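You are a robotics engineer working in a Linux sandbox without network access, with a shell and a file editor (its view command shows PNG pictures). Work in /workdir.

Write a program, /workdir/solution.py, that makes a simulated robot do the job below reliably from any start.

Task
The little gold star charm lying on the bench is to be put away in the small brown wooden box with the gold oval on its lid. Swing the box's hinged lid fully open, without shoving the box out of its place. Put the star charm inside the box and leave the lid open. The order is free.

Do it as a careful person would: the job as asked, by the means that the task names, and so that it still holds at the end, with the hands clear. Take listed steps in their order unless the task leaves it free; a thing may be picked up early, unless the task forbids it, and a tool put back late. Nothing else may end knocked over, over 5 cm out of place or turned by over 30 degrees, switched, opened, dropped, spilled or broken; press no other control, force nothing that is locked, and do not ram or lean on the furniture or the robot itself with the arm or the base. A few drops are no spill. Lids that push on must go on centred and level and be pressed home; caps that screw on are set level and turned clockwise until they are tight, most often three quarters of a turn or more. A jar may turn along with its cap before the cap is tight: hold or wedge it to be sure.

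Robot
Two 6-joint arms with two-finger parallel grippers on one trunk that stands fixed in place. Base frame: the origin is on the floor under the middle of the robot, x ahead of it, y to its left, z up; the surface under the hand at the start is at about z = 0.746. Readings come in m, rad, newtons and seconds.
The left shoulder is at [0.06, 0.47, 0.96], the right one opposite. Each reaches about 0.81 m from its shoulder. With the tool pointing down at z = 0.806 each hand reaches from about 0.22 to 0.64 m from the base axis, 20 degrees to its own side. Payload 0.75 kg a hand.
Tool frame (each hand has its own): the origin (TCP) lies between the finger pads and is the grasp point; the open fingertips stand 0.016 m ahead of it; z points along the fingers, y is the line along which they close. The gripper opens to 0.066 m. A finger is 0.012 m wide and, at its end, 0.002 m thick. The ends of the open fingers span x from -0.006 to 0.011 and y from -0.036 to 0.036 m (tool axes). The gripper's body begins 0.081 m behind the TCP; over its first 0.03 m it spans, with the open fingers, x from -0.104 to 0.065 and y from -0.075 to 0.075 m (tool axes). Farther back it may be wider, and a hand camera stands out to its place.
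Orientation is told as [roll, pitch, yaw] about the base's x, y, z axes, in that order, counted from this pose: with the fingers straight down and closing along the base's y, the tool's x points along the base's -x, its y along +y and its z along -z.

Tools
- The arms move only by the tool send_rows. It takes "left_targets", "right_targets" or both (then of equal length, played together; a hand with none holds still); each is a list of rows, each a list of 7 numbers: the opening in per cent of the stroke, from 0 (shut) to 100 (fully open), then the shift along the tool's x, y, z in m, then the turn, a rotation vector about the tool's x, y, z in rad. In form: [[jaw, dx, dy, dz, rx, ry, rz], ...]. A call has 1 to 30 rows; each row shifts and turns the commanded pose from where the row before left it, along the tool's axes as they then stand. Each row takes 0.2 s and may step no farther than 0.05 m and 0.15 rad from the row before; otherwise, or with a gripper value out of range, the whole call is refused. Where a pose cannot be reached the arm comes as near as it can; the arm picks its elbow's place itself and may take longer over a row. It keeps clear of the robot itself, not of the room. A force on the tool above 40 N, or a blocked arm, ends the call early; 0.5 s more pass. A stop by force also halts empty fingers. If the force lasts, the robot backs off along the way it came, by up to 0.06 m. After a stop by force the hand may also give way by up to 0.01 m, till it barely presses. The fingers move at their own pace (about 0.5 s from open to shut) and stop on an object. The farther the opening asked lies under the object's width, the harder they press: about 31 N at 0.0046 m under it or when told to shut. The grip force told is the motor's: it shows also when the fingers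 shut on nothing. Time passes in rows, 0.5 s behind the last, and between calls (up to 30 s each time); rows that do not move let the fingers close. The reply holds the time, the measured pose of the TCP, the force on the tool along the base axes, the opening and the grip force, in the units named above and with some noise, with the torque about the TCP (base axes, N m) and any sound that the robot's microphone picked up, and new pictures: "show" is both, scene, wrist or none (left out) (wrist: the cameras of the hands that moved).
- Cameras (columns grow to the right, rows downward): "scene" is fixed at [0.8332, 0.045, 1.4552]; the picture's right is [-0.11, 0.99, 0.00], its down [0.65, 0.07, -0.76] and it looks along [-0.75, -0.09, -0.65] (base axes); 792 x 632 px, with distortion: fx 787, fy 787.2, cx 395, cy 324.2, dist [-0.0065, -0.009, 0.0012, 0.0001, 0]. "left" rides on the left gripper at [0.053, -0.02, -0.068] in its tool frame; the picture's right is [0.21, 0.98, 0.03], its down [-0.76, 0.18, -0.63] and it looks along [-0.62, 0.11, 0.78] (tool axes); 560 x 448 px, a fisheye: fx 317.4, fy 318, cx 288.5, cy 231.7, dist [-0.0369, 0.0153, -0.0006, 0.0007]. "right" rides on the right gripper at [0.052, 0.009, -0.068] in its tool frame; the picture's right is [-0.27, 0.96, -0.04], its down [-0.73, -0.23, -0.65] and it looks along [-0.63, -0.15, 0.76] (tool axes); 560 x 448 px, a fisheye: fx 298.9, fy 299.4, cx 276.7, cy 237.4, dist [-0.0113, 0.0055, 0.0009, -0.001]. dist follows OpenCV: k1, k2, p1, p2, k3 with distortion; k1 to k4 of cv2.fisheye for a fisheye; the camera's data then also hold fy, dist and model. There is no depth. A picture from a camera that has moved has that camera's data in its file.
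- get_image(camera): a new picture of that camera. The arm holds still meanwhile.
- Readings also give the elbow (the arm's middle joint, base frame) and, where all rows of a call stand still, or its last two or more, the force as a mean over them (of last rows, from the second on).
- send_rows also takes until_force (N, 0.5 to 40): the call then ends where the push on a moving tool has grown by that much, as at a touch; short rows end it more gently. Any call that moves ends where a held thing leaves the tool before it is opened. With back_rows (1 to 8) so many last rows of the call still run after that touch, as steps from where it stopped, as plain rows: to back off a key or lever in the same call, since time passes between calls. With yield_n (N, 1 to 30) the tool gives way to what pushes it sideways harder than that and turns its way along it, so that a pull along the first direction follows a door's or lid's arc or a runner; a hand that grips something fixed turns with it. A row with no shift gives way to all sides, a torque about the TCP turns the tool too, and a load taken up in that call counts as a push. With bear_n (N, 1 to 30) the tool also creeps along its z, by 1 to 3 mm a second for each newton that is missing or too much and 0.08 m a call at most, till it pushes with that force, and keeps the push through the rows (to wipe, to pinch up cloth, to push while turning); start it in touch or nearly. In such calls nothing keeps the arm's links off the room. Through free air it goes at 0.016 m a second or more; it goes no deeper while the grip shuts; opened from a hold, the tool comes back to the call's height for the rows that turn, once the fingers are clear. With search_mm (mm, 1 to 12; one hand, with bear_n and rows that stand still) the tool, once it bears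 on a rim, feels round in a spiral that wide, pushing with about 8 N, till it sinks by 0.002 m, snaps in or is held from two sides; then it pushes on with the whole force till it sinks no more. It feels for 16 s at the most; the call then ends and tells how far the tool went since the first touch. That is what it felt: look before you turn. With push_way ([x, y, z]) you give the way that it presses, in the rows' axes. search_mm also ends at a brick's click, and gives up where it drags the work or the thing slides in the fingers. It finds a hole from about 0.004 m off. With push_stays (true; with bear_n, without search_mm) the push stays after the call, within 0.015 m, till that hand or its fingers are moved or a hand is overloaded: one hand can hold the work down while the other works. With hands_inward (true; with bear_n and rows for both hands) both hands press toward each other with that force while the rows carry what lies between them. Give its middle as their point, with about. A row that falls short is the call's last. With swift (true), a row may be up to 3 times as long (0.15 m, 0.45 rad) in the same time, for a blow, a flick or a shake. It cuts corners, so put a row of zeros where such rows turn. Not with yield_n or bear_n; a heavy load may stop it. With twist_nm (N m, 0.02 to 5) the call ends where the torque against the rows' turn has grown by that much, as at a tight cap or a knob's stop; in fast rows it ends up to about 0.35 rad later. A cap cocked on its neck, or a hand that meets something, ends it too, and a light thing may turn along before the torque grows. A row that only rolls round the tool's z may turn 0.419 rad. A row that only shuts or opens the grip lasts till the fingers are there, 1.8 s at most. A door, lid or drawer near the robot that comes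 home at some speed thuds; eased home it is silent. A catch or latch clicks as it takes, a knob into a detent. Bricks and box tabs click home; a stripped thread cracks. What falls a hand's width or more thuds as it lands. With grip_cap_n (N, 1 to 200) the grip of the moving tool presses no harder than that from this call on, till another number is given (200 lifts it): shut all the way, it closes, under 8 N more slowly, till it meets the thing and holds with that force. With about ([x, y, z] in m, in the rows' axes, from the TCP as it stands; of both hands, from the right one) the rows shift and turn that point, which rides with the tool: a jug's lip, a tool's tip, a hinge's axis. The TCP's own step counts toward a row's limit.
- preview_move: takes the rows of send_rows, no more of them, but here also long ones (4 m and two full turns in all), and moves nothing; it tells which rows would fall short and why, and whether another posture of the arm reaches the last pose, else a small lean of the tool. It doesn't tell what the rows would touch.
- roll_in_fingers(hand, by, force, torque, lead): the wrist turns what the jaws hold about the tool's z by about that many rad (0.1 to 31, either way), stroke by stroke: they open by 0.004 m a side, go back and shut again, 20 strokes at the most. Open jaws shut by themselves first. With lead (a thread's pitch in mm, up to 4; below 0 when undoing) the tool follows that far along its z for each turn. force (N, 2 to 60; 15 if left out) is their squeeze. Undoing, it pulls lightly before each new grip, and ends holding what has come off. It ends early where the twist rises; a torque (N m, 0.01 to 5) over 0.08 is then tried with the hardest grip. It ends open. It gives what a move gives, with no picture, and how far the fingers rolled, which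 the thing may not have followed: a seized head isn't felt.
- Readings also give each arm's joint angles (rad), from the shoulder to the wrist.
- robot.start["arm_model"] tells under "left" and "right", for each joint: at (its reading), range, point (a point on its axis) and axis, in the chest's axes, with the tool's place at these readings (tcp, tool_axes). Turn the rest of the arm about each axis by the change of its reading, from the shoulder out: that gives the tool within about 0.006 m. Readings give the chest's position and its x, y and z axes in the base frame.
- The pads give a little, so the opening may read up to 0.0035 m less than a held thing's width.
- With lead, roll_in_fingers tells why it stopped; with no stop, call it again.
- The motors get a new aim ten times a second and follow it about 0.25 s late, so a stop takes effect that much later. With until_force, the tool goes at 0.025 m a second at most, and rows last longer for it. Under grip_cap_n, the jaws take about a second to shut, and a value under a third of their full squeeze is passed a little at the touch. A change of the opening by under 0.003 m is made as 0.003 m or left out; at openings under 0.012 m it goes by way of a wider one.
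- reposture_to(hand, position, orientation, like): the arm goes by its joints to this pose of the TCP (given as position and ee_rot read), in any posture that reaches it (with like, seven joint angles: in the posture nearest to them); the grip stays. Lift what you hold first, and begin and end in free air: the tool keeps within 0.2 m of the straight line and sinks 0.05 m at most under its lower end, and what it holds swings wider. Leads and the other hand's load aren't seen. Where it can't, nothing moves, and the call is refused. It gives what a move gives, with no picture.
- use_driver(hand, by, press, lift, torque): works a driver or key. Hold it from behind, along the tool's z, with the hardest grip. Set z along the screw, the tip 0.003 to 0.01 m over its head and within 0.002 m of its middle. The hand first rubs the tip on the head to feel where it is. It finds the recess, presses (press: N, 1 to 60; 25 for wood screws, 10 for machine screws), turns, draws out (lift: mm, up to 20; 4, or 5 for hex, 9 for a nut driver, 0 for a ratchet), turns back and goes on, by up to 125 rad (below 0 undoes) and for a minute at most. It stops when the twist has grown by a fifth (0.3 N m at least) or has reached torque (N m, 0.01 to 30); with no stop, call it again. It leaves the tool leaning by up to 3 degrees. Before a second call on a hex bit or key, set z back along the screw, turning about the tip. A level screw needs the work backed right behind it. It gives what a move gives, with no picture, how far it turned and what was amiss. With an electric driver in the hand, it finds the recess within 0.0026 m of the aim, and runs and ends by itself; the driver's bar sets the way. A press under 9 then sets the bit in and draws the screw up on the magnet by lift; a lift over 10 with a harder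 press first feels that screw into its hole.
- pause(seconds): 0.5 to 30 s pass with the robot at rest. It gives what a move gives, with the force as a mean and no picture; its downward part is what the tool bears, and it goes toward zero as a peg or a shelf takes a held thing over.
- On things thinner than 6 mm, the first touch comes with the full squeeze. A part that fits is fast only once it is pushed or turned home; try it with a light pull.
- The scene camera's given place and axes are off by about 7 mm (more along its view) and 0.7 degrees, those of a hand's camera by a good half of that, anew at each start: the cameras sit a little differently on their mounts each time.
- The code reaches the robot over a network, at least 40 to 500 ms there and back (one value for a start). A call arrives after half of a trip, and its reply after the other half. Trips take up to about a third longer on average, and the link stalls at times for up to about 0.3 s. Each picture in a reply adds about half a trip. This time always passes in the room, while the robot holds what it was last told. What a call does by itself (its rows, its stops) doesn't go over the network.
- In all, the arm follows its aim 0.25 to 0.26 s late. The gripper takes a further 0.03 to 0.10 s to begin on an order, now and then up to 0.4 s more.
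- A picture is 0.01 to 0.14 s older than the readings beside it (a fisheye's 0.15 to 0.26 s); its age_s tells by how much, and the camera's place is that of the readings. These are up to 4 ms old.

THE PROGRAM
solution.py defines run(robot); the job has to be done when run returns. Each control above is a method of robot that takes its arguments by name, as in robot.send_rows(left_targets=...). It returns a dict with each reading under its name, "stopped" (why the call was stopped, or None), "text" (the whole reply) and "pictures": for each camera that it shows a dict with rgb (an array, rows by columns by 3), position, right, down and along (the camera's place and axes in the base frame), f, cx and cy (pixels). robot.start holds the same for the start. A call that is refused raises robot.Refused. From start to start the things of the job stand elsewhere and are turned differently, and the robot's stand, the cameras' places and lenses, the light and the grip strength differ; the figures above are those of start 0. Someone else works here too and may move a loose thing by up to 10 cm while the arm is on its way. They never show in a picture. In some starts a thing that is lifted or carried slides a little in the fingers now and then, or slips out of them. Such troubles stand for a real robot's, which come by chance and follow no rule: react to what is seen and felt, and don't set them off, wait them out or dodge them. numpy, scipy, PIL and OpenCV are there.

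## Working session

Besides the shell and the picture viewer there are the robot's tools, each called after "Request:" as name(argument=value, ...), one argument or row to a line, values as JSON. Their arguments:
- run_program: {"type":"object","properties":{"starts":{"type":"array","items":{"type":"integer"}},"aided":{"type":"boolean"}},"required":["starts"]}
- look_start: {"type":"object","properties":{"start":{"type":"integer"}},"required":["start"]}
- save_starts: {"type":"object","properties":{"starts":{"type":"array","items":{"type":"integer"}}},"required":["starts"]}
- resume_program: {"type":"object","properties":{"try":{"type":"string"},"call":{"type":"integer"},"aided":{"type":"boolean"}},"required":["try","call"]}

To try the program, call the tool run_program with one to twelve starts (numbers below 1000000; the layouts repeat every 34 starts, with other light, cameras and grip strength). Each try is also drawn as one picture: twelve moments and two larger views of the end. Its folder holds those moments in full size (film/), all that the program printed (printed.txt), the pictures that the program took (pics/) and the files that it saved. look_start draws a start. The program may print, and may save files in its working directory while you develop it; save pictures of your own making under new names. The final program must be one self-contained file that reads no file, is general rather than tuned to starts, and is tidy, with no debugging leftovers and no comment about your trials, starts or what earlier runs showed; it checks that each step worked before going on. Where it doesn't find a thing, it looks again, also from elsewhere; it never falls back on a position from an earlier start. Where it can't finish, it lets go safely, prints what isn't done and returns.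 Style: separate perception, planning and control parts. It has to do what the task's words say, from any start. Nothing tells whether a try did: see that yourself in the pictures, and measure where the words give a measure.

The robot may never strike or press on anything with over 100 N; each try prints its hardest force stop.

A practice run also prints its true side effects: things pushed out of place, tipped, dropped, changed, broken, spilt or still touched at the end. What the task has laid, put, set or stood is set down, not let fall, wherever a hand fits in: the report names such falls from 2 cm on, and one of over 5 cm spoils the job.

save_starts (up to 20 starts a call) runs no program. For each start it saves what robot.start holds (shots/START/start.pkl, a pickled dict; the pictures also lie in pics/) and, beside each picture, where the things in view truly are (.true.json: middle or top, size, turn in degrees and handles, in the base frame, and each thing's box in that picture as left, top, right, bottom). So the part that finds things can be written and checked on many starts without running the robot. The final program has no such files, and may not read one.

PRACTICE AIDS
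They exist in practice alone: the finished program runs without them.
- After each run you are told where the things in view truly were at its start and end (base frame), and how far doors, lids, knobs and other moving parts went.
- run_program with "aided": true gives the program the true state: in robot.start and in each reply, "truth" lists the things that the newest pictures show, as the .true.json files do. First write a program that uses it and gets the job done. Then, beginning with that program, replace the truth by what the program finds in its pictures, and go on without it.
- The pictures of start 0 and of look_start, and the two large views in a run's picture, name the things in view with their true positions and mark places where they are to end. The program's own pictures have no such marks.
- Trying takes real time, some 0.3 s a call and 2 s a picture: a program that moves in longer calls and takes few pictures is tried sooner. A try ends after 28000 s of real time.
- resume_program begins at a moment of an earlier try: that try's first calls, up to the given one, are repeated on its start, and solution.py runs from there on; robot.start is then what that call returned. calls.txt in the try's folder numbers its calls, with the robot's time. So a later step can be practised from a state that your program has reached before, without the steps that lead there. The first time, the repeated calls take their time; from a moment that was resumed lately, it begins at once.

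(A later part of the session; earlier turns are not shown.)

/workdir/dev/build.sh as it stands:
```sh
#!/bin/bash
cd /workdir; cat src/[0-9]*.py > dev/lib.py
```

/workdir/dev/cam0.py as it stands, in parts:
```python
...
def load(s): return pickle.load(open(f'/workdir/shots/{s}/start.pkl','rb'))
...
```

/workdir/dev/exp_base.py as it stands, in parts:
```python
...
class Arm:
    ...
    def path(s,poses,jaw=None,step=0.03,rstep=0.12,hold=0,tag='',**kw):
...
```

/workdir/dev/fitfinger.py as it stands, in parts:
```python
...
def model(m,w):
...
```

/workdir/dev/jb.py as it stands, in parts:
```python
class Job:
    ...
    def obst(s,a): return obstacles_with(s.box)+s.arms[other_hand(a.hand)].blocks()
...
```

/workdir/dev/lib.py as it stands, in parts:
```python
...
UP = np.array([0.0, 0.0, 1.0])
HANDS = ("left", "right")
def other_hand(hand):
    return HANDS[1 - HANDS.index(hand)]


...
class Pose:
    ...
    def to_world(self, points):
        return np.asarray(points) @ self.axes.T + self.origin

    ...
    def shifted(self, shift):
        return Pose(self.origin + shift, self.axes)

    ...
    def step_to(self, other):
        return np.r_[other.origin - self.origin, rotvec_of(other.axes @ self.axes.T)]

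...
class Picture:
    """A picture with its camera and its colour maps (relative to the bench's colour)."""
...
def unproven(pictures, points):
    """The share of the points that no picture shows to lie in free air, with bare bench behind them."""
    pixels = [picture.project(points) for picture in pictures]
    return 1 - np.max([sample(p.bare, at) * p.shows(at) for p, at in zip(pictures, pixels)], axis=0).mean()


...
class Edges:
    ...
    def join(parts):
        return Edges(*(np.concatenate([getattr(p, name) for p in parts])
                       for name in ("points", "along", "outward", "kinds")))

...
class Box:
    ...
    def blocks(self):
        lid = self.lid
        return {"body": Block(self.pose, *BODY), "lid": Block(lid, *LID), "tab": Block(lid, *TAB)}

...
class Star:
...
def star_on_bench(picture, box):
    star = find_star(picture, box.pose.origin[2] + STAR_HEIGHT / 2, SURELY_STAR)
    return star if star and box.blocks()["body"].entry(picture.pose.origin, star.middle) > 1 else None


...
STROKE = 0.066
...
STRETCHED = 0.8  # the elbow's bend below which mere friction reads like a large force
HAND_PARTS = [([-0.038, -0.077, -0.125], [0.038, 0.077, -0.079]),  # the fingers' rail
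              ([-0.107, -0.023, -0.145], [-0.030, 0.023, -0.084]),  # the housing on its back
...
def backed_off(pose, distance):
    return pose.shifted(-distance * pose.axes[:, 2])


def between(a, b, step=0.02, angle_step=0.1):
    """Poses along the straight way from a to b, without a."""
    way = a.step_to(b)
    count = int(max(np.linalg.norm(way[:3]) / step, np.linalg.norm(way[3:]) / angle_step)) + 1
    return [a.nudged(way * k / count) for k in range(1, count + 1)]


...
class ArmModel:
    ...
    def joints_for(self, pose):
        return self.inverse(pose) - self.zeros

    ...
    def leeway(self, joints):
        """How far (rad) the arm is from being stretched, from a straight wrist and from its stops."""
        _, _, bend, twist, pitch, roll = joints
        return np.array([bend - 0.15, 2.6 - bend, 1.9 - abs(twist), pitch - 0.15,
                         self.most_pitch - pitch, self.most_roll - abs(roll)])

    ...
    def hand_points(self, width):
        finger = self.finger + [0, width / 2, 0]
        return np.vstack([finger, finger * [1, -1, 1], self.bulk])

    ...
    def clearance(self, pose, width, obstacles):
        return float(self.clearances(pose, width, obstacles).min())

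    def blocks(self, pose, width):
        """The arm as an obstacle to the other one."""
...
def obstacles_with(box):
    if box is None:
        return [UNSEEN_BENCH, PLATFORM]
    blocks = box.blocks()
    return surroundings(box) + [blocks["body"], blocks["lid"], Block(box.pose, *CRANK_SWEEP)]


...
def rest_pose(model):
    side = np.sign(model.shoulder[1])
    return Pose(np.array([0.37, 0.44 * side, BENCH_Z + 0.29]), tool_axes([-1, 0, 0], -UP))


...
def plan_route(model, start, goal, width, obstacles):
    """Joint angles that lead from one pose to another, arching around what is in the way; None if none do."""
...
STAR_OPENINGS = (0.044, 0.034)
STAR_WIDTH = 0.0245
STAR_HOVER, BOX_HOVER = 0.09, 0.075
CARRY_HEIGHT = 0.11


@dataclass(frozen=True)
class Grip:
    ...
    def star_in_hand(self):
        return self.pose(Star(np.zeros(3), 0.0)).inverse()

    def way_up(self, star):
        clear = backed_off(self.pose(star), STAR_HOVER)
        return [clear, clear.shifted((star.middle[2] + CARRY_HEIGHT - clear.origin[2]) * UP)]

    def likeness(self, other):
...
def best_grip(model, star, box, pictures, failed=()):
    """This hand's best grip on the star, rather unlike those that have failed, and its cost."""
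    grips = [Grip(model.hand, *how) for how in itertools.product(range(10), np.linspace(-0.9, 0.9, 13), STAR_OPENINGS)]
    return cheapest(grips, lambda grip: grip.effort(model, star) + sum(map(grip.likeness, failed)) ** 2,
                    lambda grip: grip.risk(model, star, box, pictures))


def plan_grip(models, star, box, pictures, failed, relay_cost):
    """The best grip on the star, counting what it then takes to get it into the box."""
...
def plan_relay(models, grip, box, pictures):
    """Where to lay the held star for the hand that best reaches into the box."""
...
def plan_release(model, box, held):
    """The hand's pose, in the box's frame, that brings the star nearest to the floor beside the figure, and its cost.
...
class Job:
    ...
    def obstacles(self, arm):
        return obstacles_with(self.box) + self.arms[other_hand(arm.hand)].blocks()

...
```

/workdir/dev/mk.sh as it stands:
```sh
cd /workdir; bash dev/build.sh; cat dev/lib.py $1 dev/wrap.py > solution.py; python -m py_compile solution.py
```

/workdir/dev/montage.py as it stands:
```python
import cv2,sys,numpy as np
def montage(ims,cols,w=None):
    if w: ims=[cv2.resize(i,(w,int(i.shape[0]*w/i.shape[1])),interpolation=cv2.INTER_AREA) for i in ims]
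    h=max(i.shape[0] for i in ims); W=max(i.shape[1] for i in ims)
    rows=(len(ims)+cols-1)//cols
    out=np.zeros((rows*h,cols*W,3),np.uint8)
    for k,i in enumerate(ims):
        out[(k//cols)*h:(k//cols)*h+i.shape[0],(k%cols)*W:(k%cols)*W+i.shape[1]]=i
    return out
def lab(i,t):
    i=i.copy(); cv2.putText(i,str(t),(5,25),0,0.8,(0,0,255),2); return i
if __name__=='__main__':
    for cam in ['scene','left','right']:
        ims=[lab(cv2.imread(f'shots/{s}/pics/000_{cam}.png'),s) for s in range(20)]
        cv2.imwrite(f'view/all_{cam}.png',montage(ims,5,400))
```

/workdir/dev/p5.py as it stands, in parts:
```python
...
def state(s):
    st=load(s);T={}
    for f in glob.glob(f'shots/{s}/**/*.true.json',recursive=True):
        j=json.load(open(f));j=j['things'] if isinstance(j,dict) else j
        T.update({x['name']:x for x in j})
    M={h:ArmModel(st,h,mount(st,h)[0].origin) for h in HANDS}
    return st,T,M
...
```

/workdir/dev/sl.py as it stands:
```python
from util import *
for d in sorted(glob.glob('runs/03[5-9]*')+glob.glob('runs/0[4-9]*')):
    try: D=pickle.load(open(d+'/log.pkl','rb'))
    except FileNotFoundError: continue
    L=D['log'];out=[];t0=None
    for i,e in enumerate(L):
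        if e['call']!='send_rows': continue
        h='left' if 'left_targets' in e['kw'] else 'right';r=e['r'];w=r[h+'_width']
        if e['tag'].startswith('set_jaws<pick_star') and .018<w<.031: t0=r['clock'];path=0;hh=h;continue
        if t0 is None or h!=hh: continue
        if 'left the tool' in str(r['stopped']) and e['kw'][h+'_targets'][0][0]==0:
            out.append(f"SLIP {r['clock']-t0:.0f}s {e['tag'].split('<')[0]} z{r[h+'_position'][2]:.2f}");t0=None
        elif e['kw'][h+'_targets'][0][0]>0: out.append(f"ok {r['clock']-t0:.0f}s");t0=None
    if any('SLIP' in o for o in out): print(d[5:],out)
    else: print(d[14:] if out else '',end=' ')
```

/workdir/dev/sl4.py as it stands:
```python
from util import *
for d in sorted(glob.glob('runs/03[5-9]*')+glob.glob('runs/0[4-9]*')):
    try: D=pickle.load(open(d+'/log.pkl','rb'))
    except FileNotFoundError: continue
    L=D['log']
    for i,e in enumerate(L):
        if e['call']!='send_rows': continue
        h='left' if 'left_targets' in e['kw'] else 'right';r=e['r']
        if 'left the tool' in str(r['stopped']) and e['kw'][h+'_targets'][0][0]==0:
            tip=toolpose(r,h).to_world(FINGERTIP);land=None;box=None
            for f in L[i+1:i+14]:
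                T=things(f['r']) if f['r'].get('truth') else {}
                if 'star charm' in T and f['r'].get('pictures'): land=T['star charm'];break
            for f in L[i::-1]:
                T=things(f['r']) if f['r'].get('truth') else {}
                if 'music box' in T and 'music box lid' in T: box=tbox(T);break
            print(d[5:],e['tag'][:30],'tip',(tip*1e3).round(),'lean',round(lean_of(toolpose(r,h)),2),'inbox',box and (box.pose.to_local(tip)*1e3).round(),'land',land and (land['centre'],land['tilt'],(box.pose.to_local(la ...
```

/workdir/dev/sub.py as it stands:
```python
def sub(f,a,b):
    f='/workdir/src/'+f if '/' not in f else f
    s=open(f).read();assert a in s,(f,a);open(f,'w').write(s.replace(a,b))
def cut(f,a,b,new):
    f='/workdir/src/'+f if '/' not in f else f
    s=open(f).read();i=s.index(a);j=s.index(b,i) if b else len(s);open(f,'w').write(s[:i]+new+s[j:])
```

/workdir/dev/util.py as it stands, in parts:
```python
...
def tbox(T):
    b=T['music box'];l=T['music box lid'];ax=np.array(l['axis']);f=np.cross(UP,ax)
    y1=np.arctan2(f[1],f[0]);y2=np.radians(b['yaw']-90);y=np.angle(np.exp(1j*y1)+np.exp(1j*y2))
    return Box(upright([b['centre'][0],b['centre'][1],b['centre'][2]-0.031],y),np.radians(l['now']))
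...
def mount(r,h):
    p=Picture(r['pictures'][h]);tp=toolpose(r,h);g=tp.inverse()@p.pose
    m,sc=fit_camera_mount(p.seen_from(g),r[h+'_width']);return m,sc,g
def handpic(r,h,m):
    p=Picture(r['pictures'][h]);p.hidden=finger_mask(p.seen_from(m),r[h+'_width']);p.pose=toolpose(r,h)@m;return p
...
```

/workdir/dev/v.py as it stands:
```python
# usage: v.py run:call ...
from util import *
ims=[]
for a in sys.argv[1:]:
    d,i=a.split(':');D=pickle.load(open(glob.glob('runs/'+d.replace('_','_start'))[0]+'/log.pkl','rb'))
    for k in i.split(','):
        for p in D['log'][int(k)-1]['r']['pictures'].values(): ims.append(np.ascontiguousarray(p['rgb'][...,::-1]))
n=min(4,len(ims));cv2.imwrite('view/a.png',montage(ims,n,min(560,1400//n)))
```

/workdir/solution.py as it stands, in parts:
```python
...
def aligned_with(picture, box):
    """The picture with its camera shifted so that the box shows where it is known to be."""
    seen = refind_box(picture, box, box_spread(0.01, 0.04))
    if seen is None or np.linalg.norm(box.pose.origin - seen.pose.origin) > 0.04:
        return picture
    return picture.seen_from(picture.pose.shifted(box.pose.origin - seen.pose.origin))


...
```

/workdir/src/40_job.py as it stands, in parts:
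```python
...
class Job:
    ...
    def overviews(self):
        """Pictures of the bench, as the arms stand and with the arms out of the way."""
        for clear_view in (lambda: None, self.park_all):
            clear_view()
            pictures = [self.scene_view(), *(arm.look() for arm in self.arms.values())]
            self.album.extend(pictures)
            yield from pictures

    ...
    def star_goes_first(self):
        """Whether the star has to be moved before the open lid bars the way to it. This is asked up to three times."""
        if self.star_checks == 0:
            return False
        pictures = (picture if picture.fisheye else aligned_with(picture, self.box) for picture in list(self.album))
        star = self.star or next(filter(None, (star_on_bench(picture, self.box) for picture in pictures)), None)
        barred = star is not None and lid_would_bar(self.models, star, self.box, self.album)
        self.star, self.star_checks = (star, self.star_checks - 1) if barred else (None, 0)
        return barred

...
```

```bash
cd /workdir; tail -n 4 solution.py > dev/hack_first.py; cat > dev/ed.py <<'E'
from sub import *
cut('40_job.py','''        pictures = (picture if picture.fisheye''','''        star = self.star or next''','''        earlier = (picture if picture.fisheye else aligned_with(picture, self.box) for picture in list(self.album))
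        pictures = self.overviews() if self.taken else earlier
''')
E
(cd dev; python ed.py); bash dev/mk.sh; cat dev/hack_first.py >> solution.py; echo 'STAR_GRIP=200' >> solution.py
```

```text
(no output)
```

Request:
run_program(
  starts=[155,147,7,10],
  aided=true,
)

```text
start 155: the program ran to its end; ended at 355 s after 192 calls; force stops 0; side effects: none; picture: runs/057_start155/film.png
truly, at the start (base frame, m): music box lid middle [0.307, 0.155, 0.819], turned to -0.0 degrees (shut 0.0, open 100.0); star charm middle [0.266, 0.054, 0.755], turned 93.0 degrees; music box middle [0.307, 0.155, 0.783], turned -166.0 degrees; gel brush middle [0.571, 0.469, 0.831], turned -90.0 degrees; gel brush middle [0.571, 0.496, 0.831], turned -90.0 degrees; nail drill switch middle [0.443, 0.357, 0.781], slid to 0.0 (shut 0.0, open 0.008); music box crank middle [0.275, 0.211, 0.781], turned to 0.5 degrees (shut 0.0, open 360.0); loose nail tip middle [0.448, 0.476, 0.754], turned 47.0 degrees; nail drill middle [0.446, 0.354, 0.764], turned -45.0 degrees; gel brush pot middle [0.571, 0.483, 0.794], turned -90.0 degrees; nail polish cap middle [0.596, 0.408, 0.807], turned -115.0 degrees; loose nail tip middle [0.519, 0.453, 0.754], turned -70.0 degrees; emery board middle [0.483, 0.563, 0.754], turned -87.0 degrees; nail polish cap middle [0.596, 0.372, 0.807], turned -88.0 degrees; brush washer key middle [0.493, -0.132, 0.779], slid to -0.0 (shut 0.0, open 0.002); loose nail tip middle [0.539, 0.521, 0.754], turned -35.0 degrees
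truly, at the end (base frame, m): 
truly, parts that move: music box lid turns from 0 (shut) to 100 (open) degrees: -0 at the start, -0 to 100 on the way, 100 at the end; nail drill switch slides from 0 (shut) to 8 (open) mm: 0 at the start, 0 to 0 on the way, 0 at the end; music box crank turns from 0 (shut) to 360 (open) degrees: 0.5 at the start, 0.5 to 3.3 on the way, 3.3 at the end; brush washer key slides from 0 (shut) to 2 (open) mm: -0 at the start, -0 to -0 on the way, -0 at the end; nail drill bit turns from 0 (shut) to 360 (open) degrees: 0 at the start, 0 to 0 on the way, 0 at the end; music box swan turns from 0 (shut) to 360 (open) degrees: -0.2 at the start, -0.2 to -0.2 on the way, -0.2 at the end
The lid is open and the star lies in the box.

start 147: the program ran to its end; ended at 261 s after 133 calls; force stops 0; side effects: none; picture: runs/057_start147/film.png
truly, at the start (base frame, m): music box lid middle [0.302, -0.064, 0.828], turned to 17.3 degrees (shut 0.0, open 100.0); star charm middle [0.235, -0.204, 0.751], turned 62.0 degrees; music box middle [0.303, -0.062, 0.779], turned 153.0 degrees; music box crank middle [0.316, 0.001, 0.778], turned to 0.5 degrees (shut 0.0, open 360.0); water jug middle [0.424, -0.381, 0.81], turned -122.0 degrees; brush washer key middle [0.403, -0.236, 0.776], slid to -0.0 (shut 0.0, open 0.002); brush washer mat middle [0.471, -0.234, 0.781], turned to -0.0 degrees (shut 0.0, open 360.0); brush washer middle [0.457, -0.235, 0.786], turned -89.0 degrees; bangle middle [0.537, 0.016, 0.756], turned -99.0 degrees; ring middle [0.529, 0.076, 0.754], turned -99.0 degrees; make-up brush middle [0.507, -0.075, 0.758], turned -16.0 degrees; ring dish middle [0.54, 0.033, 0.753], turned -99.0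 degrees; ring middle [0.565, 0.071, 0.755], turned -99.0 degrees; felt cleaning pad middle [0.557, 0.123, 0.761]; make-up brush middle [0.52, -0.124, 0.758], turned -6.0 degrees; make-up brush middle [0.516, -0.154, 0.758], turned -6.0 degrees
truly, at the end (base frame, m): music box lid middle [0.276, -0.111, 0.853], turned to 100.0 degrees (shut 0.0, open 100.0); star charm middle [0.265, -0.055, 0.779], turned -114.0 degrees; music box middle [0.301, -0.064, 0.779], turned 152.0 degrees; water jug middle [0.424, -0.381, 0.81], turned -122.0 degrees; bag sealer arm middle [0.313, -0.626, 0.814], turned to -0.0 degrees (shut 0.0, open 18.0); gel brush middle [0.585, 0.37, 0.827], turned -96.0 degrees; gel brush middle [0.582, 0.344, 0.827], turned -96.0 degrees; tin of wax middle [0.515, -0.481, 0.765], turned -96.0 degrees; emery board middle [0.505, 0.446, 0.75], turned -93.0 degrees; brush washer key middle [0.403, -0.236, 0.776], slid to -0.0 (shut 0.0, open 0.002); tin of wax middle [0.507, -0.555, 0.765], turned -96.0 degrees; nail drill switch middle [0.474, 0.27, 0.777], slid to 0.0 (shut 0.0, open 0.008); loose nail tip middle [0.494, 0.347, 0.75], turned 29.0 degrees; brush washer mat middle [0.471, -0.234, 0.781], turned to -0.0 degrees (shut 0.0, open 360.0); emery board middle [0.54, 0.457, 0.75], turned -103.0 degrees; gel brush pot middle [0.583, 0.357, 0.79], turned -96.0 degrees
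truly, parts that move: music box lid turns from 0 (shut) to 100 (open) degrees: 17.3 at the start, 17.3 to 100 on the way, 100 at the end; music box crank turns from 0 (shut) to 360 (open) degrees: 0.5 at the start, 0.5 to 0.7 on the way, 0.7 at the end; brush washer key slides from 0 (shut) to 2 (open) mm: -0 at the start, -0 to -0 on the way, -0 at the end; brush washer mat turns from 0 (shut) to 360 (open) degrees: -0 at the start, -0 to -0 on the way, -0 at the end; nail drill switch slides from 0 (shut) to 8 (open) mm: 0 at the start, 0 to 0 on the way, 0 at the end; ultrasonic cleaner key slides from 0 (shut) to 2 (open) mm: -0 at the start, -0 to -0 on the way, -0 at the end; nail drill bit turns from 0 (shut) to 360 (open) degrees: 0 at the start, 0 to 0 on the way, 0 at the end; music box swan turns from 0 (shut) to 360 (open) degrees: -0.1 at the start, -0.2 to -0.1 on the way, -0.2 at the end
The lid is open and the star lies in the box.

start 7: the program ran to its end; ended at 554 s after 248 calls; force stops 0; side effects: none; picture: runs/057_start7/film.png
truly, at the start (base frame, m): music box lid middle [0.373, 0.198, 0.824], turned to 13.1 degrees (shut 0.0, open 100.0); star charm middle [0.419, -0.145, 0.75], turned -118.0 degrees; music box middle [0.373, 0.197, 0.778], turned 24.0 degrees; brush washer key middle [0.471, -0.099, 0.775], slid to -0.0 (shut 0.0, open 0.002); music box crank middle [0.414, 0.147, 0.777], turned to 0.5 degrees (shut 0.0, open 360.0); nail drill switch middle [0.383, 0.367, 0.776], slid to 0.0 (shut 0.0, open 0.008); nail drill bit middle [0.421, 0.283, 0.758], turned to 0.0 degrees (shut 0.0, open 360.0); make-up brush middle [0.472, 0.029, 0.757], turned 13.0 degrees; nail polish cap middle [0.494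, 0.383, 0.802], turned -68.0 degrees; nail drill middle [0.385, 0.363, 0.759], turned -66.0 degrees; brush washer mat middle [0.538, -0.092, 0.78], turned to -0.0 degrees (shut 0.0, open 360.0); brush washer middle [0.525, -0.093, 0.785], turned -85.0 degrees; felt cleaning pad middle [0.512, 0.287, 0.76]; nail polish cap middle [0.525, 0.413, 0.802], turned -82.0 degrees; make-up brush middle [0.502, 0.09, 0.757], turned 4.0 degrees; make-up brush middle [0.529, 0.007, 0.757], turned 5.0 degrees
truly, at the end (base frame, m): music box lid middle [0.353, 0.248, 0.852], turned to 99.7 degrees (shut 0.0, open 100.0); music box middle [0.374, 0.198, 0.778], turned 23.0 degrees; bag sealer arm middle [0.427, -0.497, 0.813], turned to -0.0 degrees (shut 0.0, open 18.0); gel brush middle [0.491, 0.508, 0.826], turned -85.0 degrees; gel brush middle [0.488, 0.534, 0.826], turned -85.0 degrees; nail polish cap middle [0.494, 0.383, 0.802], turned -68.0 degrees; nail drill switch middle [0.383, 0.367, 0.776], slid to 0.0 (shut 0.0, open 0.008); nail polish cap middle [0.522, 0.449, 0.802], turned -109.0 degrees; nail polish cap middle [0.525, 0.413, 0.802], turned -82.0 degrees; packing board middle [0.349, -0.502, 0.759], turned -84.0 degrees; nail drill middle [0.385, 0.363, 0.759], turned -66.0 degrees; bag sealer middle [0.428, -0.515, 0.772], turned -85.0 degrees; gel brush pot middle [0.49, 0.521, 0.789], turned -85.0 degrees; nail polish bottle middle [0.494, 0.383, 0.77], turned -68.0 degrees; nail polish bottle middle [0.525, 0.413, 0.77], turned -82.0 degrees; nail drill bit middle [0.421, 0.283, 0.758], turned to 0.0 degrees (shut 0.0, open 360.0)
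truly, parts that move: music box lid turns from 0 (shut) to 100 (open) degrees: 13.1 at the start, 12.4 to 99.7 on the way, 99.7 at the end; brush washer key slides from 0 (shut) to 2 (open) mm: -0 at the start, -0 to -0 on the way, -0 at the end; music box crank turns from 0 (shut) to 360 (open) degrees: 0.5 at the start, 0.5 to 0.7 on the way, 0.7 at the end; nail drill switch slides from 0 (shut) to 8 (open) mm: 0 at the start, 0 to 0 on the way, 0 at the end; nail drill bit turns from 0 (shut) to 360 (open) degrees: 0 at the start, 0 to 0 on the way, 0 at the end; brush washer mat turns from 0 (shut) to 360 (open) degrees: -0 at the start, -0 to -0 on the way, -0 at the end; bag sealer arm turns from 0 (shut) to 18 (open) degrees: -0 at the start, -0 to -0 on the way, -0 at the end; wax warmer dial turns from 0 (shut) to 120 (open) degrees: 0 at the start, 0 to 0 on the way, 0 at the end
Setback: the left hand was stopped: out of reach.
Setback: the star is not in sight.
Setback: the right hand was stopped: stopped in row 20 (right hand): the held thing left the tool; the commanded pose is now the measured one.
Setback: the star is nowhere to be seen.
Setback: the star is nowhere to be seen.
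Setback: the star is nowhere to be seen.
Setback: the star is nowhere to be seen.
Not done: the star is not in the box.

start 10: the program ran to its end; ended at 357 s after 190 calls; force stops 0; side effects: none; picture: runs/057_start10/film.png
truly, at the start (base frame, m): music box lid middle [0.368, 0.142, 0.822], turned to -0.0 degrees (shut 0.0, open 100.0); star charm middle [0.377, -0.09, 0.757], turned 3.0 degrees; music box middle [0.368, 0.142, 0.785], turned -67.0 degrees; music box crank middle [0.317, 0.102, 0.784], turned to 0.5 degrees (shut 0.0, open 360.0); brush washer key middle [0.466, -0.205, 0.782], slid to -0.0 (shut 0.0, open 0.002); make-up brush middle [0.512, -0.038, 0.764], turned 2.0 degrees; make-up brush middle [0.532, -0.074, 0.764], turned 1.0 degrees; bangle middle [0.54, 0.054, 0.763], turned -89.0 degrees; make-up brush middle [0.532, -0.104, 0.764], turned 1.0 degrees; ring dish middle [0.539, 0.071, 0.76], turned -89.0 degrees; brush washer mat middle [0.534, -0.204, 0.787], turned to -0.0 degrees (shut 0.0, open 360.0); brush washer middle [0.52, -0.204, 0.792], turned -89.0 degrees; nail drill switch middle [0.437, 0.296, 0.784], slid to 0.0 (shut 0.0, open 0.008); nail polish cap middle [0.51, 0.323, 0.809], turned -39.0 degrees; nail polish cap middle [0.53, 0.234, 0.809], turned -33.0 degrees; nail drill middle [0.439, 0.292, 0.767], turned -66.0 degrees
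truly, at the end (base frame, m): music box lid middle [0.417, 0.161, 0.86], turned to 99.2 degrees (shut 0.0, open 100.0); star charm middle [0.37, 0.183, 0.785], turned 62.0 degrees; music box middle [0.368, 0.141, 0.785], turned -68.0 degrees; gel brush middle [0.534, 0.425, 0.834], turned -89.0 degrees; gel brush middle [0.535, 0.398, 0.834], turned -89.0 degrees; bag sealer arm middle [0.389, -0.598, 0.82], turned to -0.0 degrees (shut 0.0, open 18.0); gel brush pot middle [0.534, 0.411, 0.796], turned -89.0 degrees; nail drill switch middle [0.437, 0.296, 0.784], slid to 0.0 (shut 0.0, open 0.008); loose nail tip middle [0.448, 0.39, 0.756], turned 36.0 degrees; emery board middle [0.445, 0.491, 0.756], turned 94.0 degrees; water jug middle [0.519, -0.353, 0.816], turned -109.0 degrees; emery board middle [0.479, 0.505, 0.756], turned -96.0 degrees; nail drill middle [0.439, 0.292, 0.767], turned -66.0 degrees; nail polish bottle middle [0.51, 0.323, 0.777], turned -39.0 degrees; packing board middle [0.311, -0.597, 0.766], turned -89.0 degrees; loose nail tip middle [0.509, 0.526, 0.756], turned 11.0 degrees
truly, parts that move: music box lid turns from 0 (shut) to 100 (open) degrees: -0 at the start, -0 to 99.2 on the way, 99.2 at the end; music box crank turns from 0 (shut) to 360 (open) degrees: 0.5 at the start, 0.5 to 3.9 on the way, 3.9 at the end; brush washer key slides from 0 (shut) to 2 (open) mm: -0 at the start, -0 to -0 on the way, -0 at the end; brush washer mat turns from 0 (shut) to 360 (open) degrees: -0 at the start, -0 to -0 on the way, -0 at the end; nail drill switch slides from 0 (shut) to 8 (open) mm: 0 at the start, 0 to 0 on the way, 0 at the end; bag sealer arm turns from 0 (shut) to 18 (open) degrees: -0 at the start, -0 to -0 on the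 way, -0 at the end; nail drill bit turns from 0 (shut) to 360 (open) degrees: 0 at the start, 0 to 0 on the way, 0 at the end; ultrasonic cleaner key slides from 0 (shut) to 2 (open) mm: -0 at the start, -0 to -0 on the way, -0 at the end
Setback: the left hand was stopped: stopped in row 20 (left hand): the held thing left the tool; the commanded pose is now the measured one.
The lid is open and the star lies in the box.
```

```bash
cd /workdir; python dev/sl.py | tail -4; python dev/sl4.py | tail -3; grep -n -e '!!' -e ' k ' runs/057_start7/out.txt | cut -c1-220 | head -50
```

```text
161 162 056_start147 ['SLIP 14s travel z0.92']
056_start155 ['SLIP 14s travel z0.87', 'SLIP 14s travel z0.88']
057_start10 ['ok 31s', 'SLIP 11s travel z0.88', 'ok 30s']
147 155 057_start7 ['SLIP 22s travel z0.87']
056_start155 travel<travel<home_in tip [277. 156. 868.] lean 0.32 inbox [ 13.  30. 116.] land None
057_start10 travel<travel<home_in tip [346. 144. 865.] lean 0.38 inbox [ 20. -11. 111.] land ([0.307, 0.319, 0.757], 180, array([ -10., -188.,    3.]), 180)
057_start7 travel<travel<lay_star_down tip [319.  53. 854.] lean 0.13 inbox [ 112. -107.  107.] land ([0.13, -0.144, 0.049], 180, array([ 220., -358., -698.]), 273)
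4:   k lid_would_bar 6 False 
5:   k plan_grip 6 Grip(hand='left', corner=0, lean=np.float64(-0.9), opening=0.044) cpu4
11:   k refind_star 12 [ 425.8 -143.7  748.8] d [ 3.1 -0.4] 0 1.32 
13:   k refind_star 14 [ 426.2 -144.1  748.8] d [ 0.4 -0.4] 2 1.22 
15:   !! 16 None [('left hand out of reach, approached as far as the arm can', 'row 4 (row 4: joint 2 at its end (1 is at the shoulder); short by 0.004 m and 0.0 rad)')] None
16:   !! Setback 16 the left hand was stopped: out of reach
18:   k lid_would_bar 17 False 
19:   k plan_stroke 17 Stroke(hand='left', camera_side=-1, slant=0, lean=np.float64(0.325), begin=np.float64(0.223899518406056), end=np.float64(0.9846143852001927)) 
34:   k plan_stroke 32 Stroke(hand='left', camera_side=-1, slant=0, lean=np.float64(0.325), begin=np.float64(0.9942086995428407), end=np.float64(1.7453292519943295)) 
46:   k held 44 0.88 guess 95.0 seen 92.5  lid 93.7 box [0.373, 0.197, 0.778] 23.0 t0 star [0.419, -0.145, 0.75] t0
51:   k locate_star 51 [ 422.  -146.   745.7] 1.22 
52:   k plan_grip 51 Grip(hand='left', corner=0, lean=np.float64(-0.9), opening=0.044) cpu4
58:   k refind_star 58 [ 423.7 -144.3  745.7] d [1.7 1.7] -2 1.32 
60:   k refind_star 60 [ 425.5 -144.7  745.7] d [ 1.8 -0.4] 0 1.27 
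66:   !! 66 None [('every row is in reach', '')] None
68:   k refind_star 68 None 
69:   !! Setback 68 the star is not in sight
72:   k locate_star 71 [ 426.  -146.   745.7] 1.04 
73:   k plan_grip 71 Grip(hand='right', corner=1, lean=np.float64(-0.15000000000000002), opening=0.044) cpu4
82:   k refind_star 80 [ 421.6 -151.7  745.7] d [-4.4 -5.7] 2 1.40 
84:   k refind_star 82 [ 425.3 -151.4  745.7] d [3.7 0.3] 0 1.41 
87:   !! 85 None [('every row is in reach', '')] None
89:   k refind_star 87 [ 423.6 -151.1  751. ] d [-1.7  0.3] -2 1.37 
92:   k pick_star 89 w 24.1 cpu4
93:   k plan_relay 89 Star(middle=array([0.3, 0.1, 0.7]), yaw=np.float64(2.0943951023931953), score=0.0) cpu9
94:   !! 90 stopped in row 20 (right hand): the held thing left the tool [] thud, thud
95:   !! Setback 90 the right hand was stopped: stopped in row 20 (right hand): the held thing left the tool; the commanded pose is now the measured one
96:   !! 91 None [] thud
100:   k star_in_box 93 False 
104:   k star_in_box 103 False 
107:   k star_in_box 105 False 
121:   !! Setback 130 the star is nowhere to be seen
124:   k star_in_box 132 False 
128:   k star_in_box 142 False 
131:   k star_in_box 144 False 
145:   !! Setback 169 the star is nowhere to be seen
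148:   k star_in_box 171 False 
152:   k star_in_box 181 False 
155:   k star_in_box 183 False 
169:   !! Setback 208 the star is nowhere to be seen
172:   k star_in_box 210 False 
176:   k star_in_box 220 False 
179:   k star_in_box 222 False 
193:   !! Setback 247 the star is nowhere to be seen
```

View /workdir/runs/057_start7/film.png

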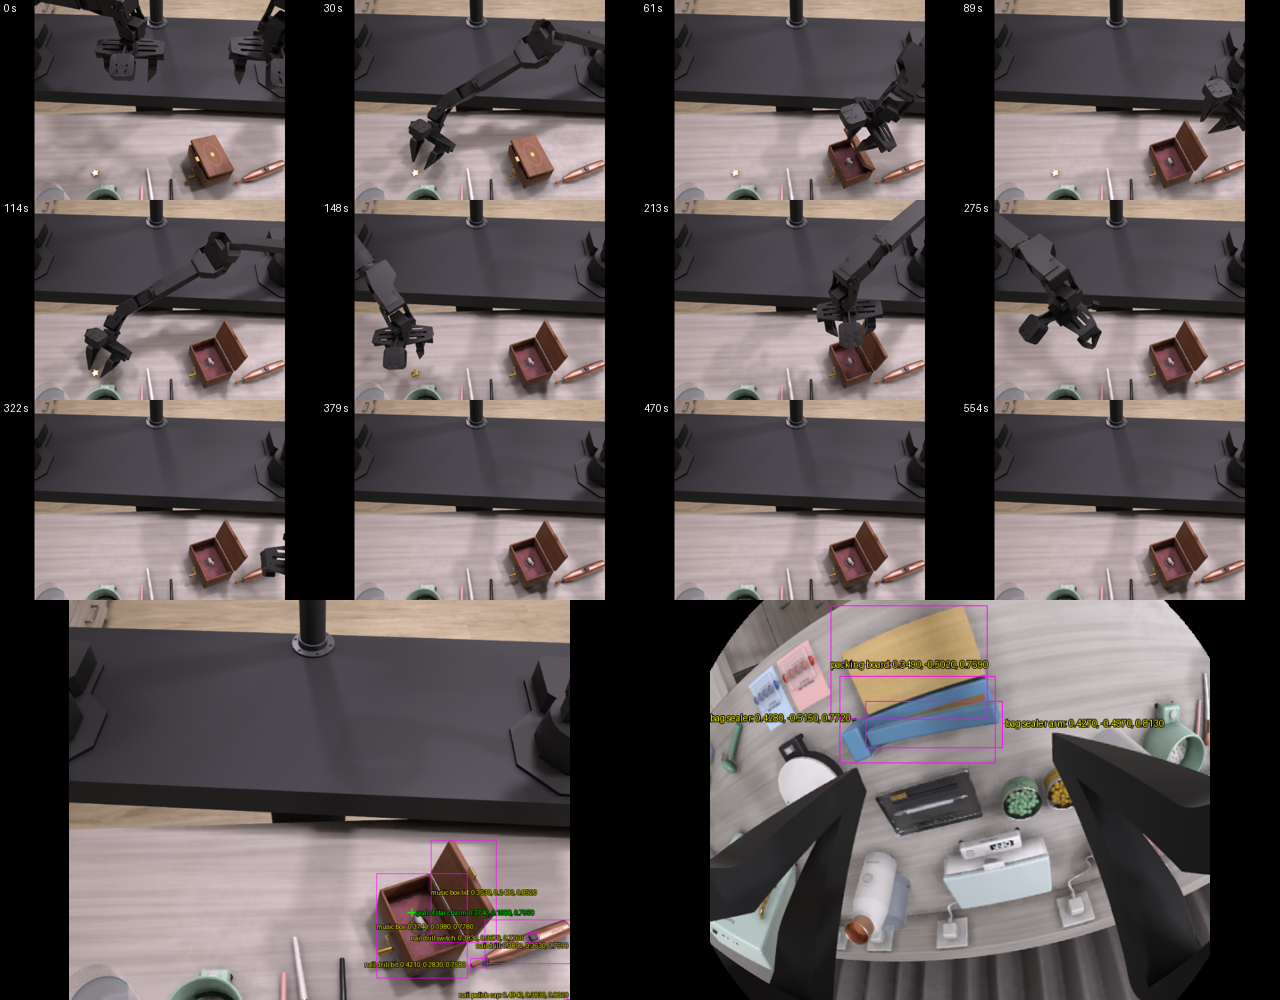

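```bash
cd /workdir; python - <<'E'
import sys;sys.path.insert(0,'dev')
from util import *
D=pickle.load(open('runs/057_start7/log.pkl','rb'));L=D['log']
print(D['start']['arm_model']['left']['range'])
for i in (13,15,16,17,59,61,62,63,64,65,67):
    e=L[i-1];print(i,e['tag'][:30],e['r'].get('left_joint angles'),e.get('q'),e.get('aim'),e['r'].get('left_force'))
E
python dev/v.py 057_7:60,68,71
```

```text
[[-3.05433, 3.05433], [-1.81514, 1.22173], [0.0, 0.0], [0.03491, 3.10669], [-3.05433, 3.05433], [-1.8326, 2.19911], [-3.05433, 3.05433]]
13 glide<settle<<lambda> [1.206, 1.094, 0.0, 0.965, -1.075, 0.607, 1.511] [-1.21  1.29  0.77  1.08  0.61 -1.52] [-1.2   1.29  0.77  1.08  0.6  -1.52] [-9.1, 23.1, 8.4]
15 glide<settle<touch_down [1.187, 1.223, 0.0, 0.73, -0.967, 0.679, 1.375] [-1.19  1.42  0.53  0.97  0.68 -1.38] [-1.18  1.43  0.52  0.96  0.68 -1.37] [-11.8, 28.9, 8.8]
16 glide<touch_down<stand_astride [1.187, 1.229, 0.0, 0.726, -0.976, 0.672, 1.395] None None [1.5, -10.0, 1.9]
17 glide<recover [1.232, 1.033, 0.0, 1.038, -1.11, 0.651, 1.59] [-1.23  1.23  0.84  1.11  0.65 -1.59] [-1.24  1.18  0.85  1.11  0.66 -1.6 ] [11.1, -25.4, -11.1]
59 glide<settle<<lambda> [1.206, 1.086, 0.0, 0.979, -1.098, 0.609, 1.543] [-1.21  1.28  0.78  1.1   0.61 -1.54] [-1.21  1.29  0.76  1.09  0.61 -1.53] [-4.8, 9.9, 6.5]
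61 glide<settle<touch_down [1.176, 1.192, 0.0, 0.794, -0.983, 0.623, 1.395] [-1.18  1.39  0.6   0.98  0.63 -1.39] [-1.18  1.41  0.56  0.97  0.64 -1.38] [-11.5, 27.6, 9.6]
62 glide<settle<touch_down [1.18, 1.199, 0.0, 0.778, -0.981, 0.628, 1.388] [-1.18  1.39  0.59  0.99  0.63 -1.39] [-1.19  1.41  0.56  0.97  0.64 -1.38] [-9.8, 28.1, 8.7]
63 glide<touch_down<stand_astride [1.18, 1.213, 0.0, 0.77, -0.984, 0.628, 1.389] [-1.18  1.41  0.57  0.99  0.63 -1.39] [-1.19  1.42  0.55  0.98  0.64 -1.39] [-9.0, 26.9, 9.6]
64 glide<touch_down<stand_astride [1.18, 1.222, 0.0, 0.759, -0.988, 0.628, 1.4] [-1.18  1.42  0.56  0.99  0.63 -1.4 ] [-1.19  1.43  0.54  0.99  0.63 -1.4 ] [-8.9, 22.4, 10.2]
65 glide<touch_down<stand_astride [1.182, 1.225, 0.0, 0.759, -1.007, 0.625, 1.408] [-1.18  1.42  0.56  1.01  0.62 -1.41] [-1.19  1.44  0.53  0.99  0.63 -1.4 ] [-6.4, 16.8, 8.2]
67 _ease_to<relax<touch_down [1.182, 1.225, 0.0, 0.757, -1.0, 0.628, 1.396] [-1.18  1.42  0.57  1.    0.63 -1.4 ] [-1.18  1.4   0.56  1.01  0.62 -1.41] [-0.3, 4.0, -1.3]
```

View /workdir/view/a.png

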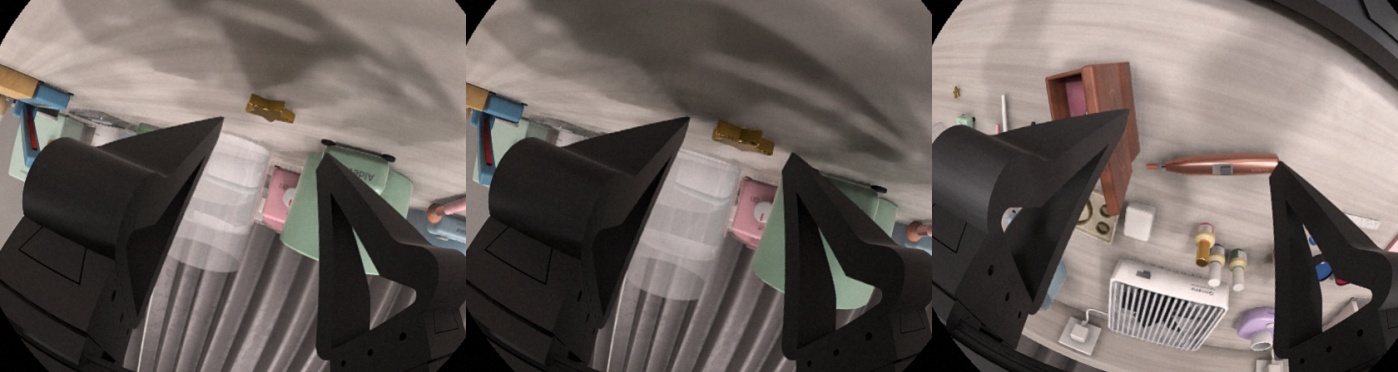

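```bash
cd /workdir; python - <<'E'
import sys;sys.path.insert(0,'dev')
from util import *
import re,collections
C=collections.defaultdict(list)
for d in sorted(glob.glob('runs/0[4-9]*')):
    try: D=pickle.load(open(d+'/log.pkl','rb'))
    except FileNotFoundError: continue
    es=[e for e in D['log'] if 'aim' in e]
    if es:
        e=max(es,key=lambda e:e['aim'][1])
        if e['aim'][1]>1.22: print(d[5:],e['tag'][:40],round(e['q'][1],2),round(e['aim'][1],2))
    lean=None
    for l in open(d+'/out.txt'):
        m=re.search(r'plan_grip.*lean=(?:np.float64\()?([-\d.e]+)',l)
        if m: lean=round(float(m[1]),2);C[lean].append([])
        elif 'refind_star' in l and lean is not None: C[lean][-1].append(l.split()[-1] if 'cpu' not in l else l.split()[-2])
for k in sorted(C): print(k,len(C[k]),[c[-1] for c in C[k] if c][:14])
E
```

```text
040_start12 glide<touch_down<stand_astride_star 1.23 1.23
041_start12 glide<touch_down<stand_astride_star 1.24 1.25
041_start41 glide<deliver_star<advance 1.39 1.39
042_start44 glide<unlatch<open_lid 1.23 1.24
042_start48 glide<touch_down<lay_star_down 1.38 1.38
046_start78 glide<deliver_star<advance 1.24 1.24
049_start82 glide<touch_down<stand_astride_star 1.35 1.37
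050_start116 glide<touch_down<stand_astride_star 1.39 1.4
052_start25 glide<touch_down<stand_astride_star 1.32 1.32
054_start146 glide<unlatch<open_lid 1.23 1.25
054_start150 glide<unlatch<open_lid 1.3 1.31
054_start161 glide<touch_down<stand_astride_star 1.34 1.33
054_start162 glide<deliver_star<advance 1.28 1.28
057_start10 glide<unlatch<open_lid 1.24 1.25
057_start147 glide<touch_down<lay_star_down 1.24 1.25
057_start7 glide<touch_down<stand_astride_star 1.42 1.44
-0.9 2 ['1.22', 'None']
-0.6 7 ['1.28', '1.31', '1.34', '1.29', 'None', '1.20', '1.18']
-0.45 10 ['1.39', '1.40', '1.37', '1.38', '1.37', '1.36', '1.37', '1.36', '1.31', '1.33']
-0.3 17 ['1.39', '1.42', '1.36', '1.20', '1.42', '1.36', '1.41', '1.39', '1.39', '1.36', '1.38', '1.40', '1.38', '1.31']
-0.15 32 ['1.28', '1.40', '1.39', '1.41', '1.39', '1.30', '1.41', '1.32', '1.42', '1.43', '1.39', '1.37', '1.39', '1.39']
-0.0 16 ['1.41', '1.38', '1.40', '1.37', '1.40', '1.22', '1.33', '1.38', '1.40', '1.42', '1.38', '1.38', '1.37', '1.39']
0.15 13 ['1.38', '1.36', '1.37', '1.35', '1.31', 'None', '1.37', '1.37', '1.35', '1.15', '1.34', '1.33', '1.38']
0.3 5 ['1.38', '1.35', '1.32', '1.22', '1.21']
0.45 1 ['1.37']
0.6 2 ['None', '1.32']
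0.75 21 ['None', '1.33', 'None', 'None', 'None', 'None', 'None', 'None', 'None', 'None', 'None', 'None', 'None', 'None']
```

```bash
cd /workdir; cp dev/lib.py dev/lib_old.py; cat > dev/ed.py <<'E'
from sub import *
sub('20_kin.py','''HAND_PARTS = [''','''SHOULDER_STOP = 1.41  # the upper arm's greatest lean
HAND_PARTS = [''')
sub('20_kin.py','''        _, _, bend, twist, pitch, roll = joints
        return np.array([bend - 0.15, 2.6 - bend, 1.9 - abs(twist), pitch - 0.15,
''','''        _, lean, bend, twist, pitch, roll = joints
        return np.array([bend - 0.15, 2.6 - bend, 4 * (SHOULDER_STOP - lean), 1.9 - abs(twist), pitch - 0.15,
''')
sub('22_starplan.py','np.linspace(-0.9, 0.9, 13)','np.linspace(-0.6, 0.9, 11)')
sub('22_starplan.py','''STAR_HOVER, BOX_HOVER = 0.09, 0.075
CARRY_HEIGHT = 0.11

''','''STAR_HOVER, BOX_HOVER = 0.09, 0.062
LOW_CARRY, HIGH_CARRY = 0.022, 0.11  # over bare bench, and over whatever may stand on it


def way_up(pose, bench_z):
    """Back along the fingers and on up, till the fingertips are clear of the things on the bench."""
    lack = max(0.0, bench_z + HIGH_CARRY - pose.origin[2])
    clear = backed_off(pose, 0.8 * lack)
    return [clear, clear.shifted((pose.origin[2] + lack - clear.origin[2]) * UP)]


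def plan_carry(model, start, goal, obstacles, pictures):
    """Poses that lead to the goal and keep the held star low: from higher up it would bounce far if it slipped.

    The first obstacle is the bench. None if there is no way.
    """
    bench_z = obstacles[0].high[2]
    up, down = way_up(start, bench_z), way_up(goal, bench_z)[::-1]
    route = plan_route(model, up[-1], down[0], STAR_WIDTH, obstacles)
    if route is None:
        return None
    stops = [start, *up, *map(model.pose_at, route), *down, goal]
    poses = [pose for a, b in zip(stops, stops[1:]) for pose in between(a, b, 0.02)]

    def is_free(pose):
        points = pose.to_world(model.hand_points(STAR_OPENINGS[0])) - 0.012 * UP
        return (model.leeway(model.joints_for(pose)).min() > 0.12
                and model.clearance(pose, STAR_WIDTH, obstacles[1:]) > 0.03
                and unproven(pictures, points[points[:, 2] < max(bench_z + HIGH_CARRY, pose.origin[2])]) < 0.04)

    def leeway_down(pose):
        drops = np.arange(pose.origin[2] - bench_z - LOW_CARRY, 0, -0.012)[::-1]
        return max(itertools.takewhile(lambda drop: is_free(pose.shifted(-drop * UP)), drops), default=0.0)

    way = [start]
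    for pose in poses:
        pose = pose.shifted(-leeway_down(pose) * UP)
        if np.linalg.norm(way[-1].step_to(pose)) > 0.01:
            way.append(pose)
    return way[1:] + [goal]

''')
sub('22_starplan.py','''        clear = backed_off(self.pose(star), STAR_HOVER)
        return [clear, clear.shifted((star.middle[2] + CARRY_HEIGHT - clear.origin[2]) * UP)]
''','''        return way_up(self.pose(star), star.middle[2])
''')
E
(cd dev; python ed.py); bash dev/build.sh; cat > dev/c1.py <<'E'
from p5 import *
def one(s):
    st,T,M=state(s);box=tbox(T);p=aligned_with(Picture(st['pictures']['scene']),box);c=np.array(T['star charm']['centre'])
    pics=[p]+[handpic(st,h,mount(st,h)[0]) for h in HANDS]
    star=star_on_bench(p,box) or Star(c,0.)
    box=box.opened
    g=plan_grip(M,star,box,pics,[],6.)
    if g is None: return f'{s} NO GRIP'
    m=M[g.hand];rel=[plan_release(M[h],box,g.star_in_hand() if h==g.hand else None) for h in (g.hand,other_hand(g.hand))]
    o=M[other_hand(g.hand)];obst=obstacles_with(box)+o.blocks(rest_pose(o),STROKE)
    if rel[0][1]>=6+rel[1][1]:
        pl=plan_relay(M,g,box,pics)
        if pl is None: return f'{s} NO RELAY'
        goal=g.pose(pl).shifted(LOW_CARRY*UP);kind='R'
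    else: goal=backed_off(box.pose@rel[0][0],BOX_HOVER);kind='B'
    start=g.pose(star).shifted(LOW_CARRY*UP)
    t=time.time();way=plan_carry(m,start,goal,obst,pics);t=time.time()-t
    if way is None: return f'{s} NO WAY'
    stops=[start,*way];dense=[p for a,b in zip(stops,stops[1:]) for p in between(a,b,.004)]
    cl=min(m.clearance(p,STAR_WIDTH,obst[1:]) for p in dense)
    P=np.array([p.origin for p in dense]);ln=np.linalg.norm(np.diff(P,axis=0),axis=1)
    return f"{s} {g.hand[0]}{kind} {rel[0][1]:.1f} t{t:.1f} len {ln.sum()*100:.0f} cl {cl*1e3:.0f}/{m.clearance(start,STAR_WIDTH,obst[1:])*1e3:.0f}/{m.clearance(goal,STAR_WIDTH,obst[1:])*1e3:.0f} x{P[:,0].min():.2f} "+''.join('0123456789ABCDEFGHIJKLMNOPQRSTUVWXYZ'[int((p.origin[2]-box.pose.origin[2])*100+.5)] for p in way)
if __name__=='__main__':
  with Pool(4) as P: print('\n'.join(P.map(one,range(34))))
E
time python dev/c1.py
```

```text
0 rB 2.4 t0.4 len 39 cl 28/141/31 x0.28 22222222222222222222225999BBAA
1 rB 3.1 t0.2 len 25 cl 34/47/35 x0.34 22222BBBBBBB999BBBBBBBBBBBBB
2 rB 1.0 t0.5 len 41 cl 11/9/36 x0.32 456777253999887777888888999999BCCCDCCCCCCCCBAA
3 rR inf t0.5 len 42 cl 33/60/33 x0.28 22368899BBBBB78899972222222222222222222
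4 rB 2.3 t0.3 len 23 cl 30/27/36 x0.27 223566666667889999BBBBBBBBBBBAA
5 lB 1.2 t0.2 len 24 cl 29/29/30 x0.29 4225678BBBBBBBBAA
6 rB 3.2 t0.4 len 42 cl 31/146/31 x0.29 22322222222222222222228BBBBBBBBAA
7 rR inf t0.3 len 28 cl 24/153/24 x0.28 2222222222222576422
8 lB 1.9 t0.1 len 27 cl 32/80/32 x0.35 22222225779BBBBBAA
9 rB 2.1 t0.5 len 41 cl 23/22/36 x0.28 467999BDDDDDCBBCCCCCDDE99EEEEEEEDDDDCBAA
10 lB 1.3 t0.2 len 31 cl 30/69/36 x0.34 22222225689BBBBBBBBA
11 rB 1.4 t0.5 len 45 cl 9/8/39 x0.23 4579999CEFLLMNNNNNNNNMKKIHGFDBA
12 lB 2.1 t0.5 len 49 cl 16/17/36 x0.31 4679ABBCCCCDDNOOPPPPPOONMIIFFEEDBAA
13 rB 2.9 t0.6 len 38 cl 30/43/38 x0.26 2222222BBBBBBBBBBBBBB88887736777777777777788889999999BBBBBBBBBBBBBBBBBBBA
14 lB 3.0 t0.5 len 49 cl 11/11/39 x0.29 4579ABDFHIJLMNOPPPQQQPPPONKLKJCCCCBB
15 rB 2.2 t0.2 len 28 cl 30/75/30 x0.33 22222225879BBBBBAA
16 rB 2.9 t0.4 len 48 cl 24/24/34 x0.36 467788IJLMMOPQQQQPONMLFEEEDBAA
17 rB 1.8 t0.2 len 20 cl 33/41/38 x0.29 2223378BBBBBBBBBA
18 rB 2.1 t0.4 len 20 cl 30/36/36 x0.30 2222222235578889999BBBBBBBBBBBBBBBBBBBBBBBAA
19 rR inf t0.2 len 30 cl 18/16/46 x0.26 4332BBBBBB9765433
20 rB 5.5 t0.5 len 32 cl 29/49/31 x0.31 222222222222222566669BBBBBBBA
21 rB 3.2 t0.6 len 34 cl 29/38/30 x0.32 2222222222222222225899BBBAA
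22 rB 1.4 t0.4 len 70 cl 36/60/36 x0.29 29AB22BBB222222222333567BBBBBBBBBBAA
23 rR 7.6 t0.7 len 38 cl 25/25/30 x0.28 4579ABBB99AA222222222222566666552222222222222222222
24 lB 1.3 t0.4 len 48 cl 30/71/32 x0.31 42222222222222222367899BBAA
25 lB 2.7 t0.1 len 37 cl 30/40/40 x0.36 4579ABCCBDEEDDDEEEEEDDDCBB
26 rB 4.7 t0.5 len 42 cl 29/62/31 x0.29 222222222222222222222279BBAA
27 rB 2.0 t1.6 len 74 cl 23/23/36 x0.24 4679BDEFFFFFBBDEHHIIIIJJJIIOOIIIIIIJJJOOOOLNNNNMMMLLKKJJIHGEDBAA
28 lB 1.4 t0.1 len 32 cl 30/79/32 x0.34 222222222556689BBAA
29 rB 5.4 t0.3 len 54 cl 31/42/31 x0.26 679BB32222222222225667778EEDDBA
30 rB 2.0 t0.7 len 69 cl 22/21/38 x0.27 46799999BBBBBBBBBCDDNNEFFHOOOOOOOOOOOOOKLNNLLLLLKKJIHGFDBA
31 lB 1.5 t0.1 len 32 cl 17/16/36 x0.28 45559BBBBBBBBCCCCCCCCBBBBBBBBBBAA
32 rB 2.2 t0.2 len 23 cl 30/60/38 x0.33 22222222222235677889999BBBBBBBA
33 lB 1.8 t0.2 len 28 cl 30/78/32 x0.33 2222222222366777BBBBBBBBAA
real	2m36.702s
user	4m57.462s
sys	0m0.751s
```

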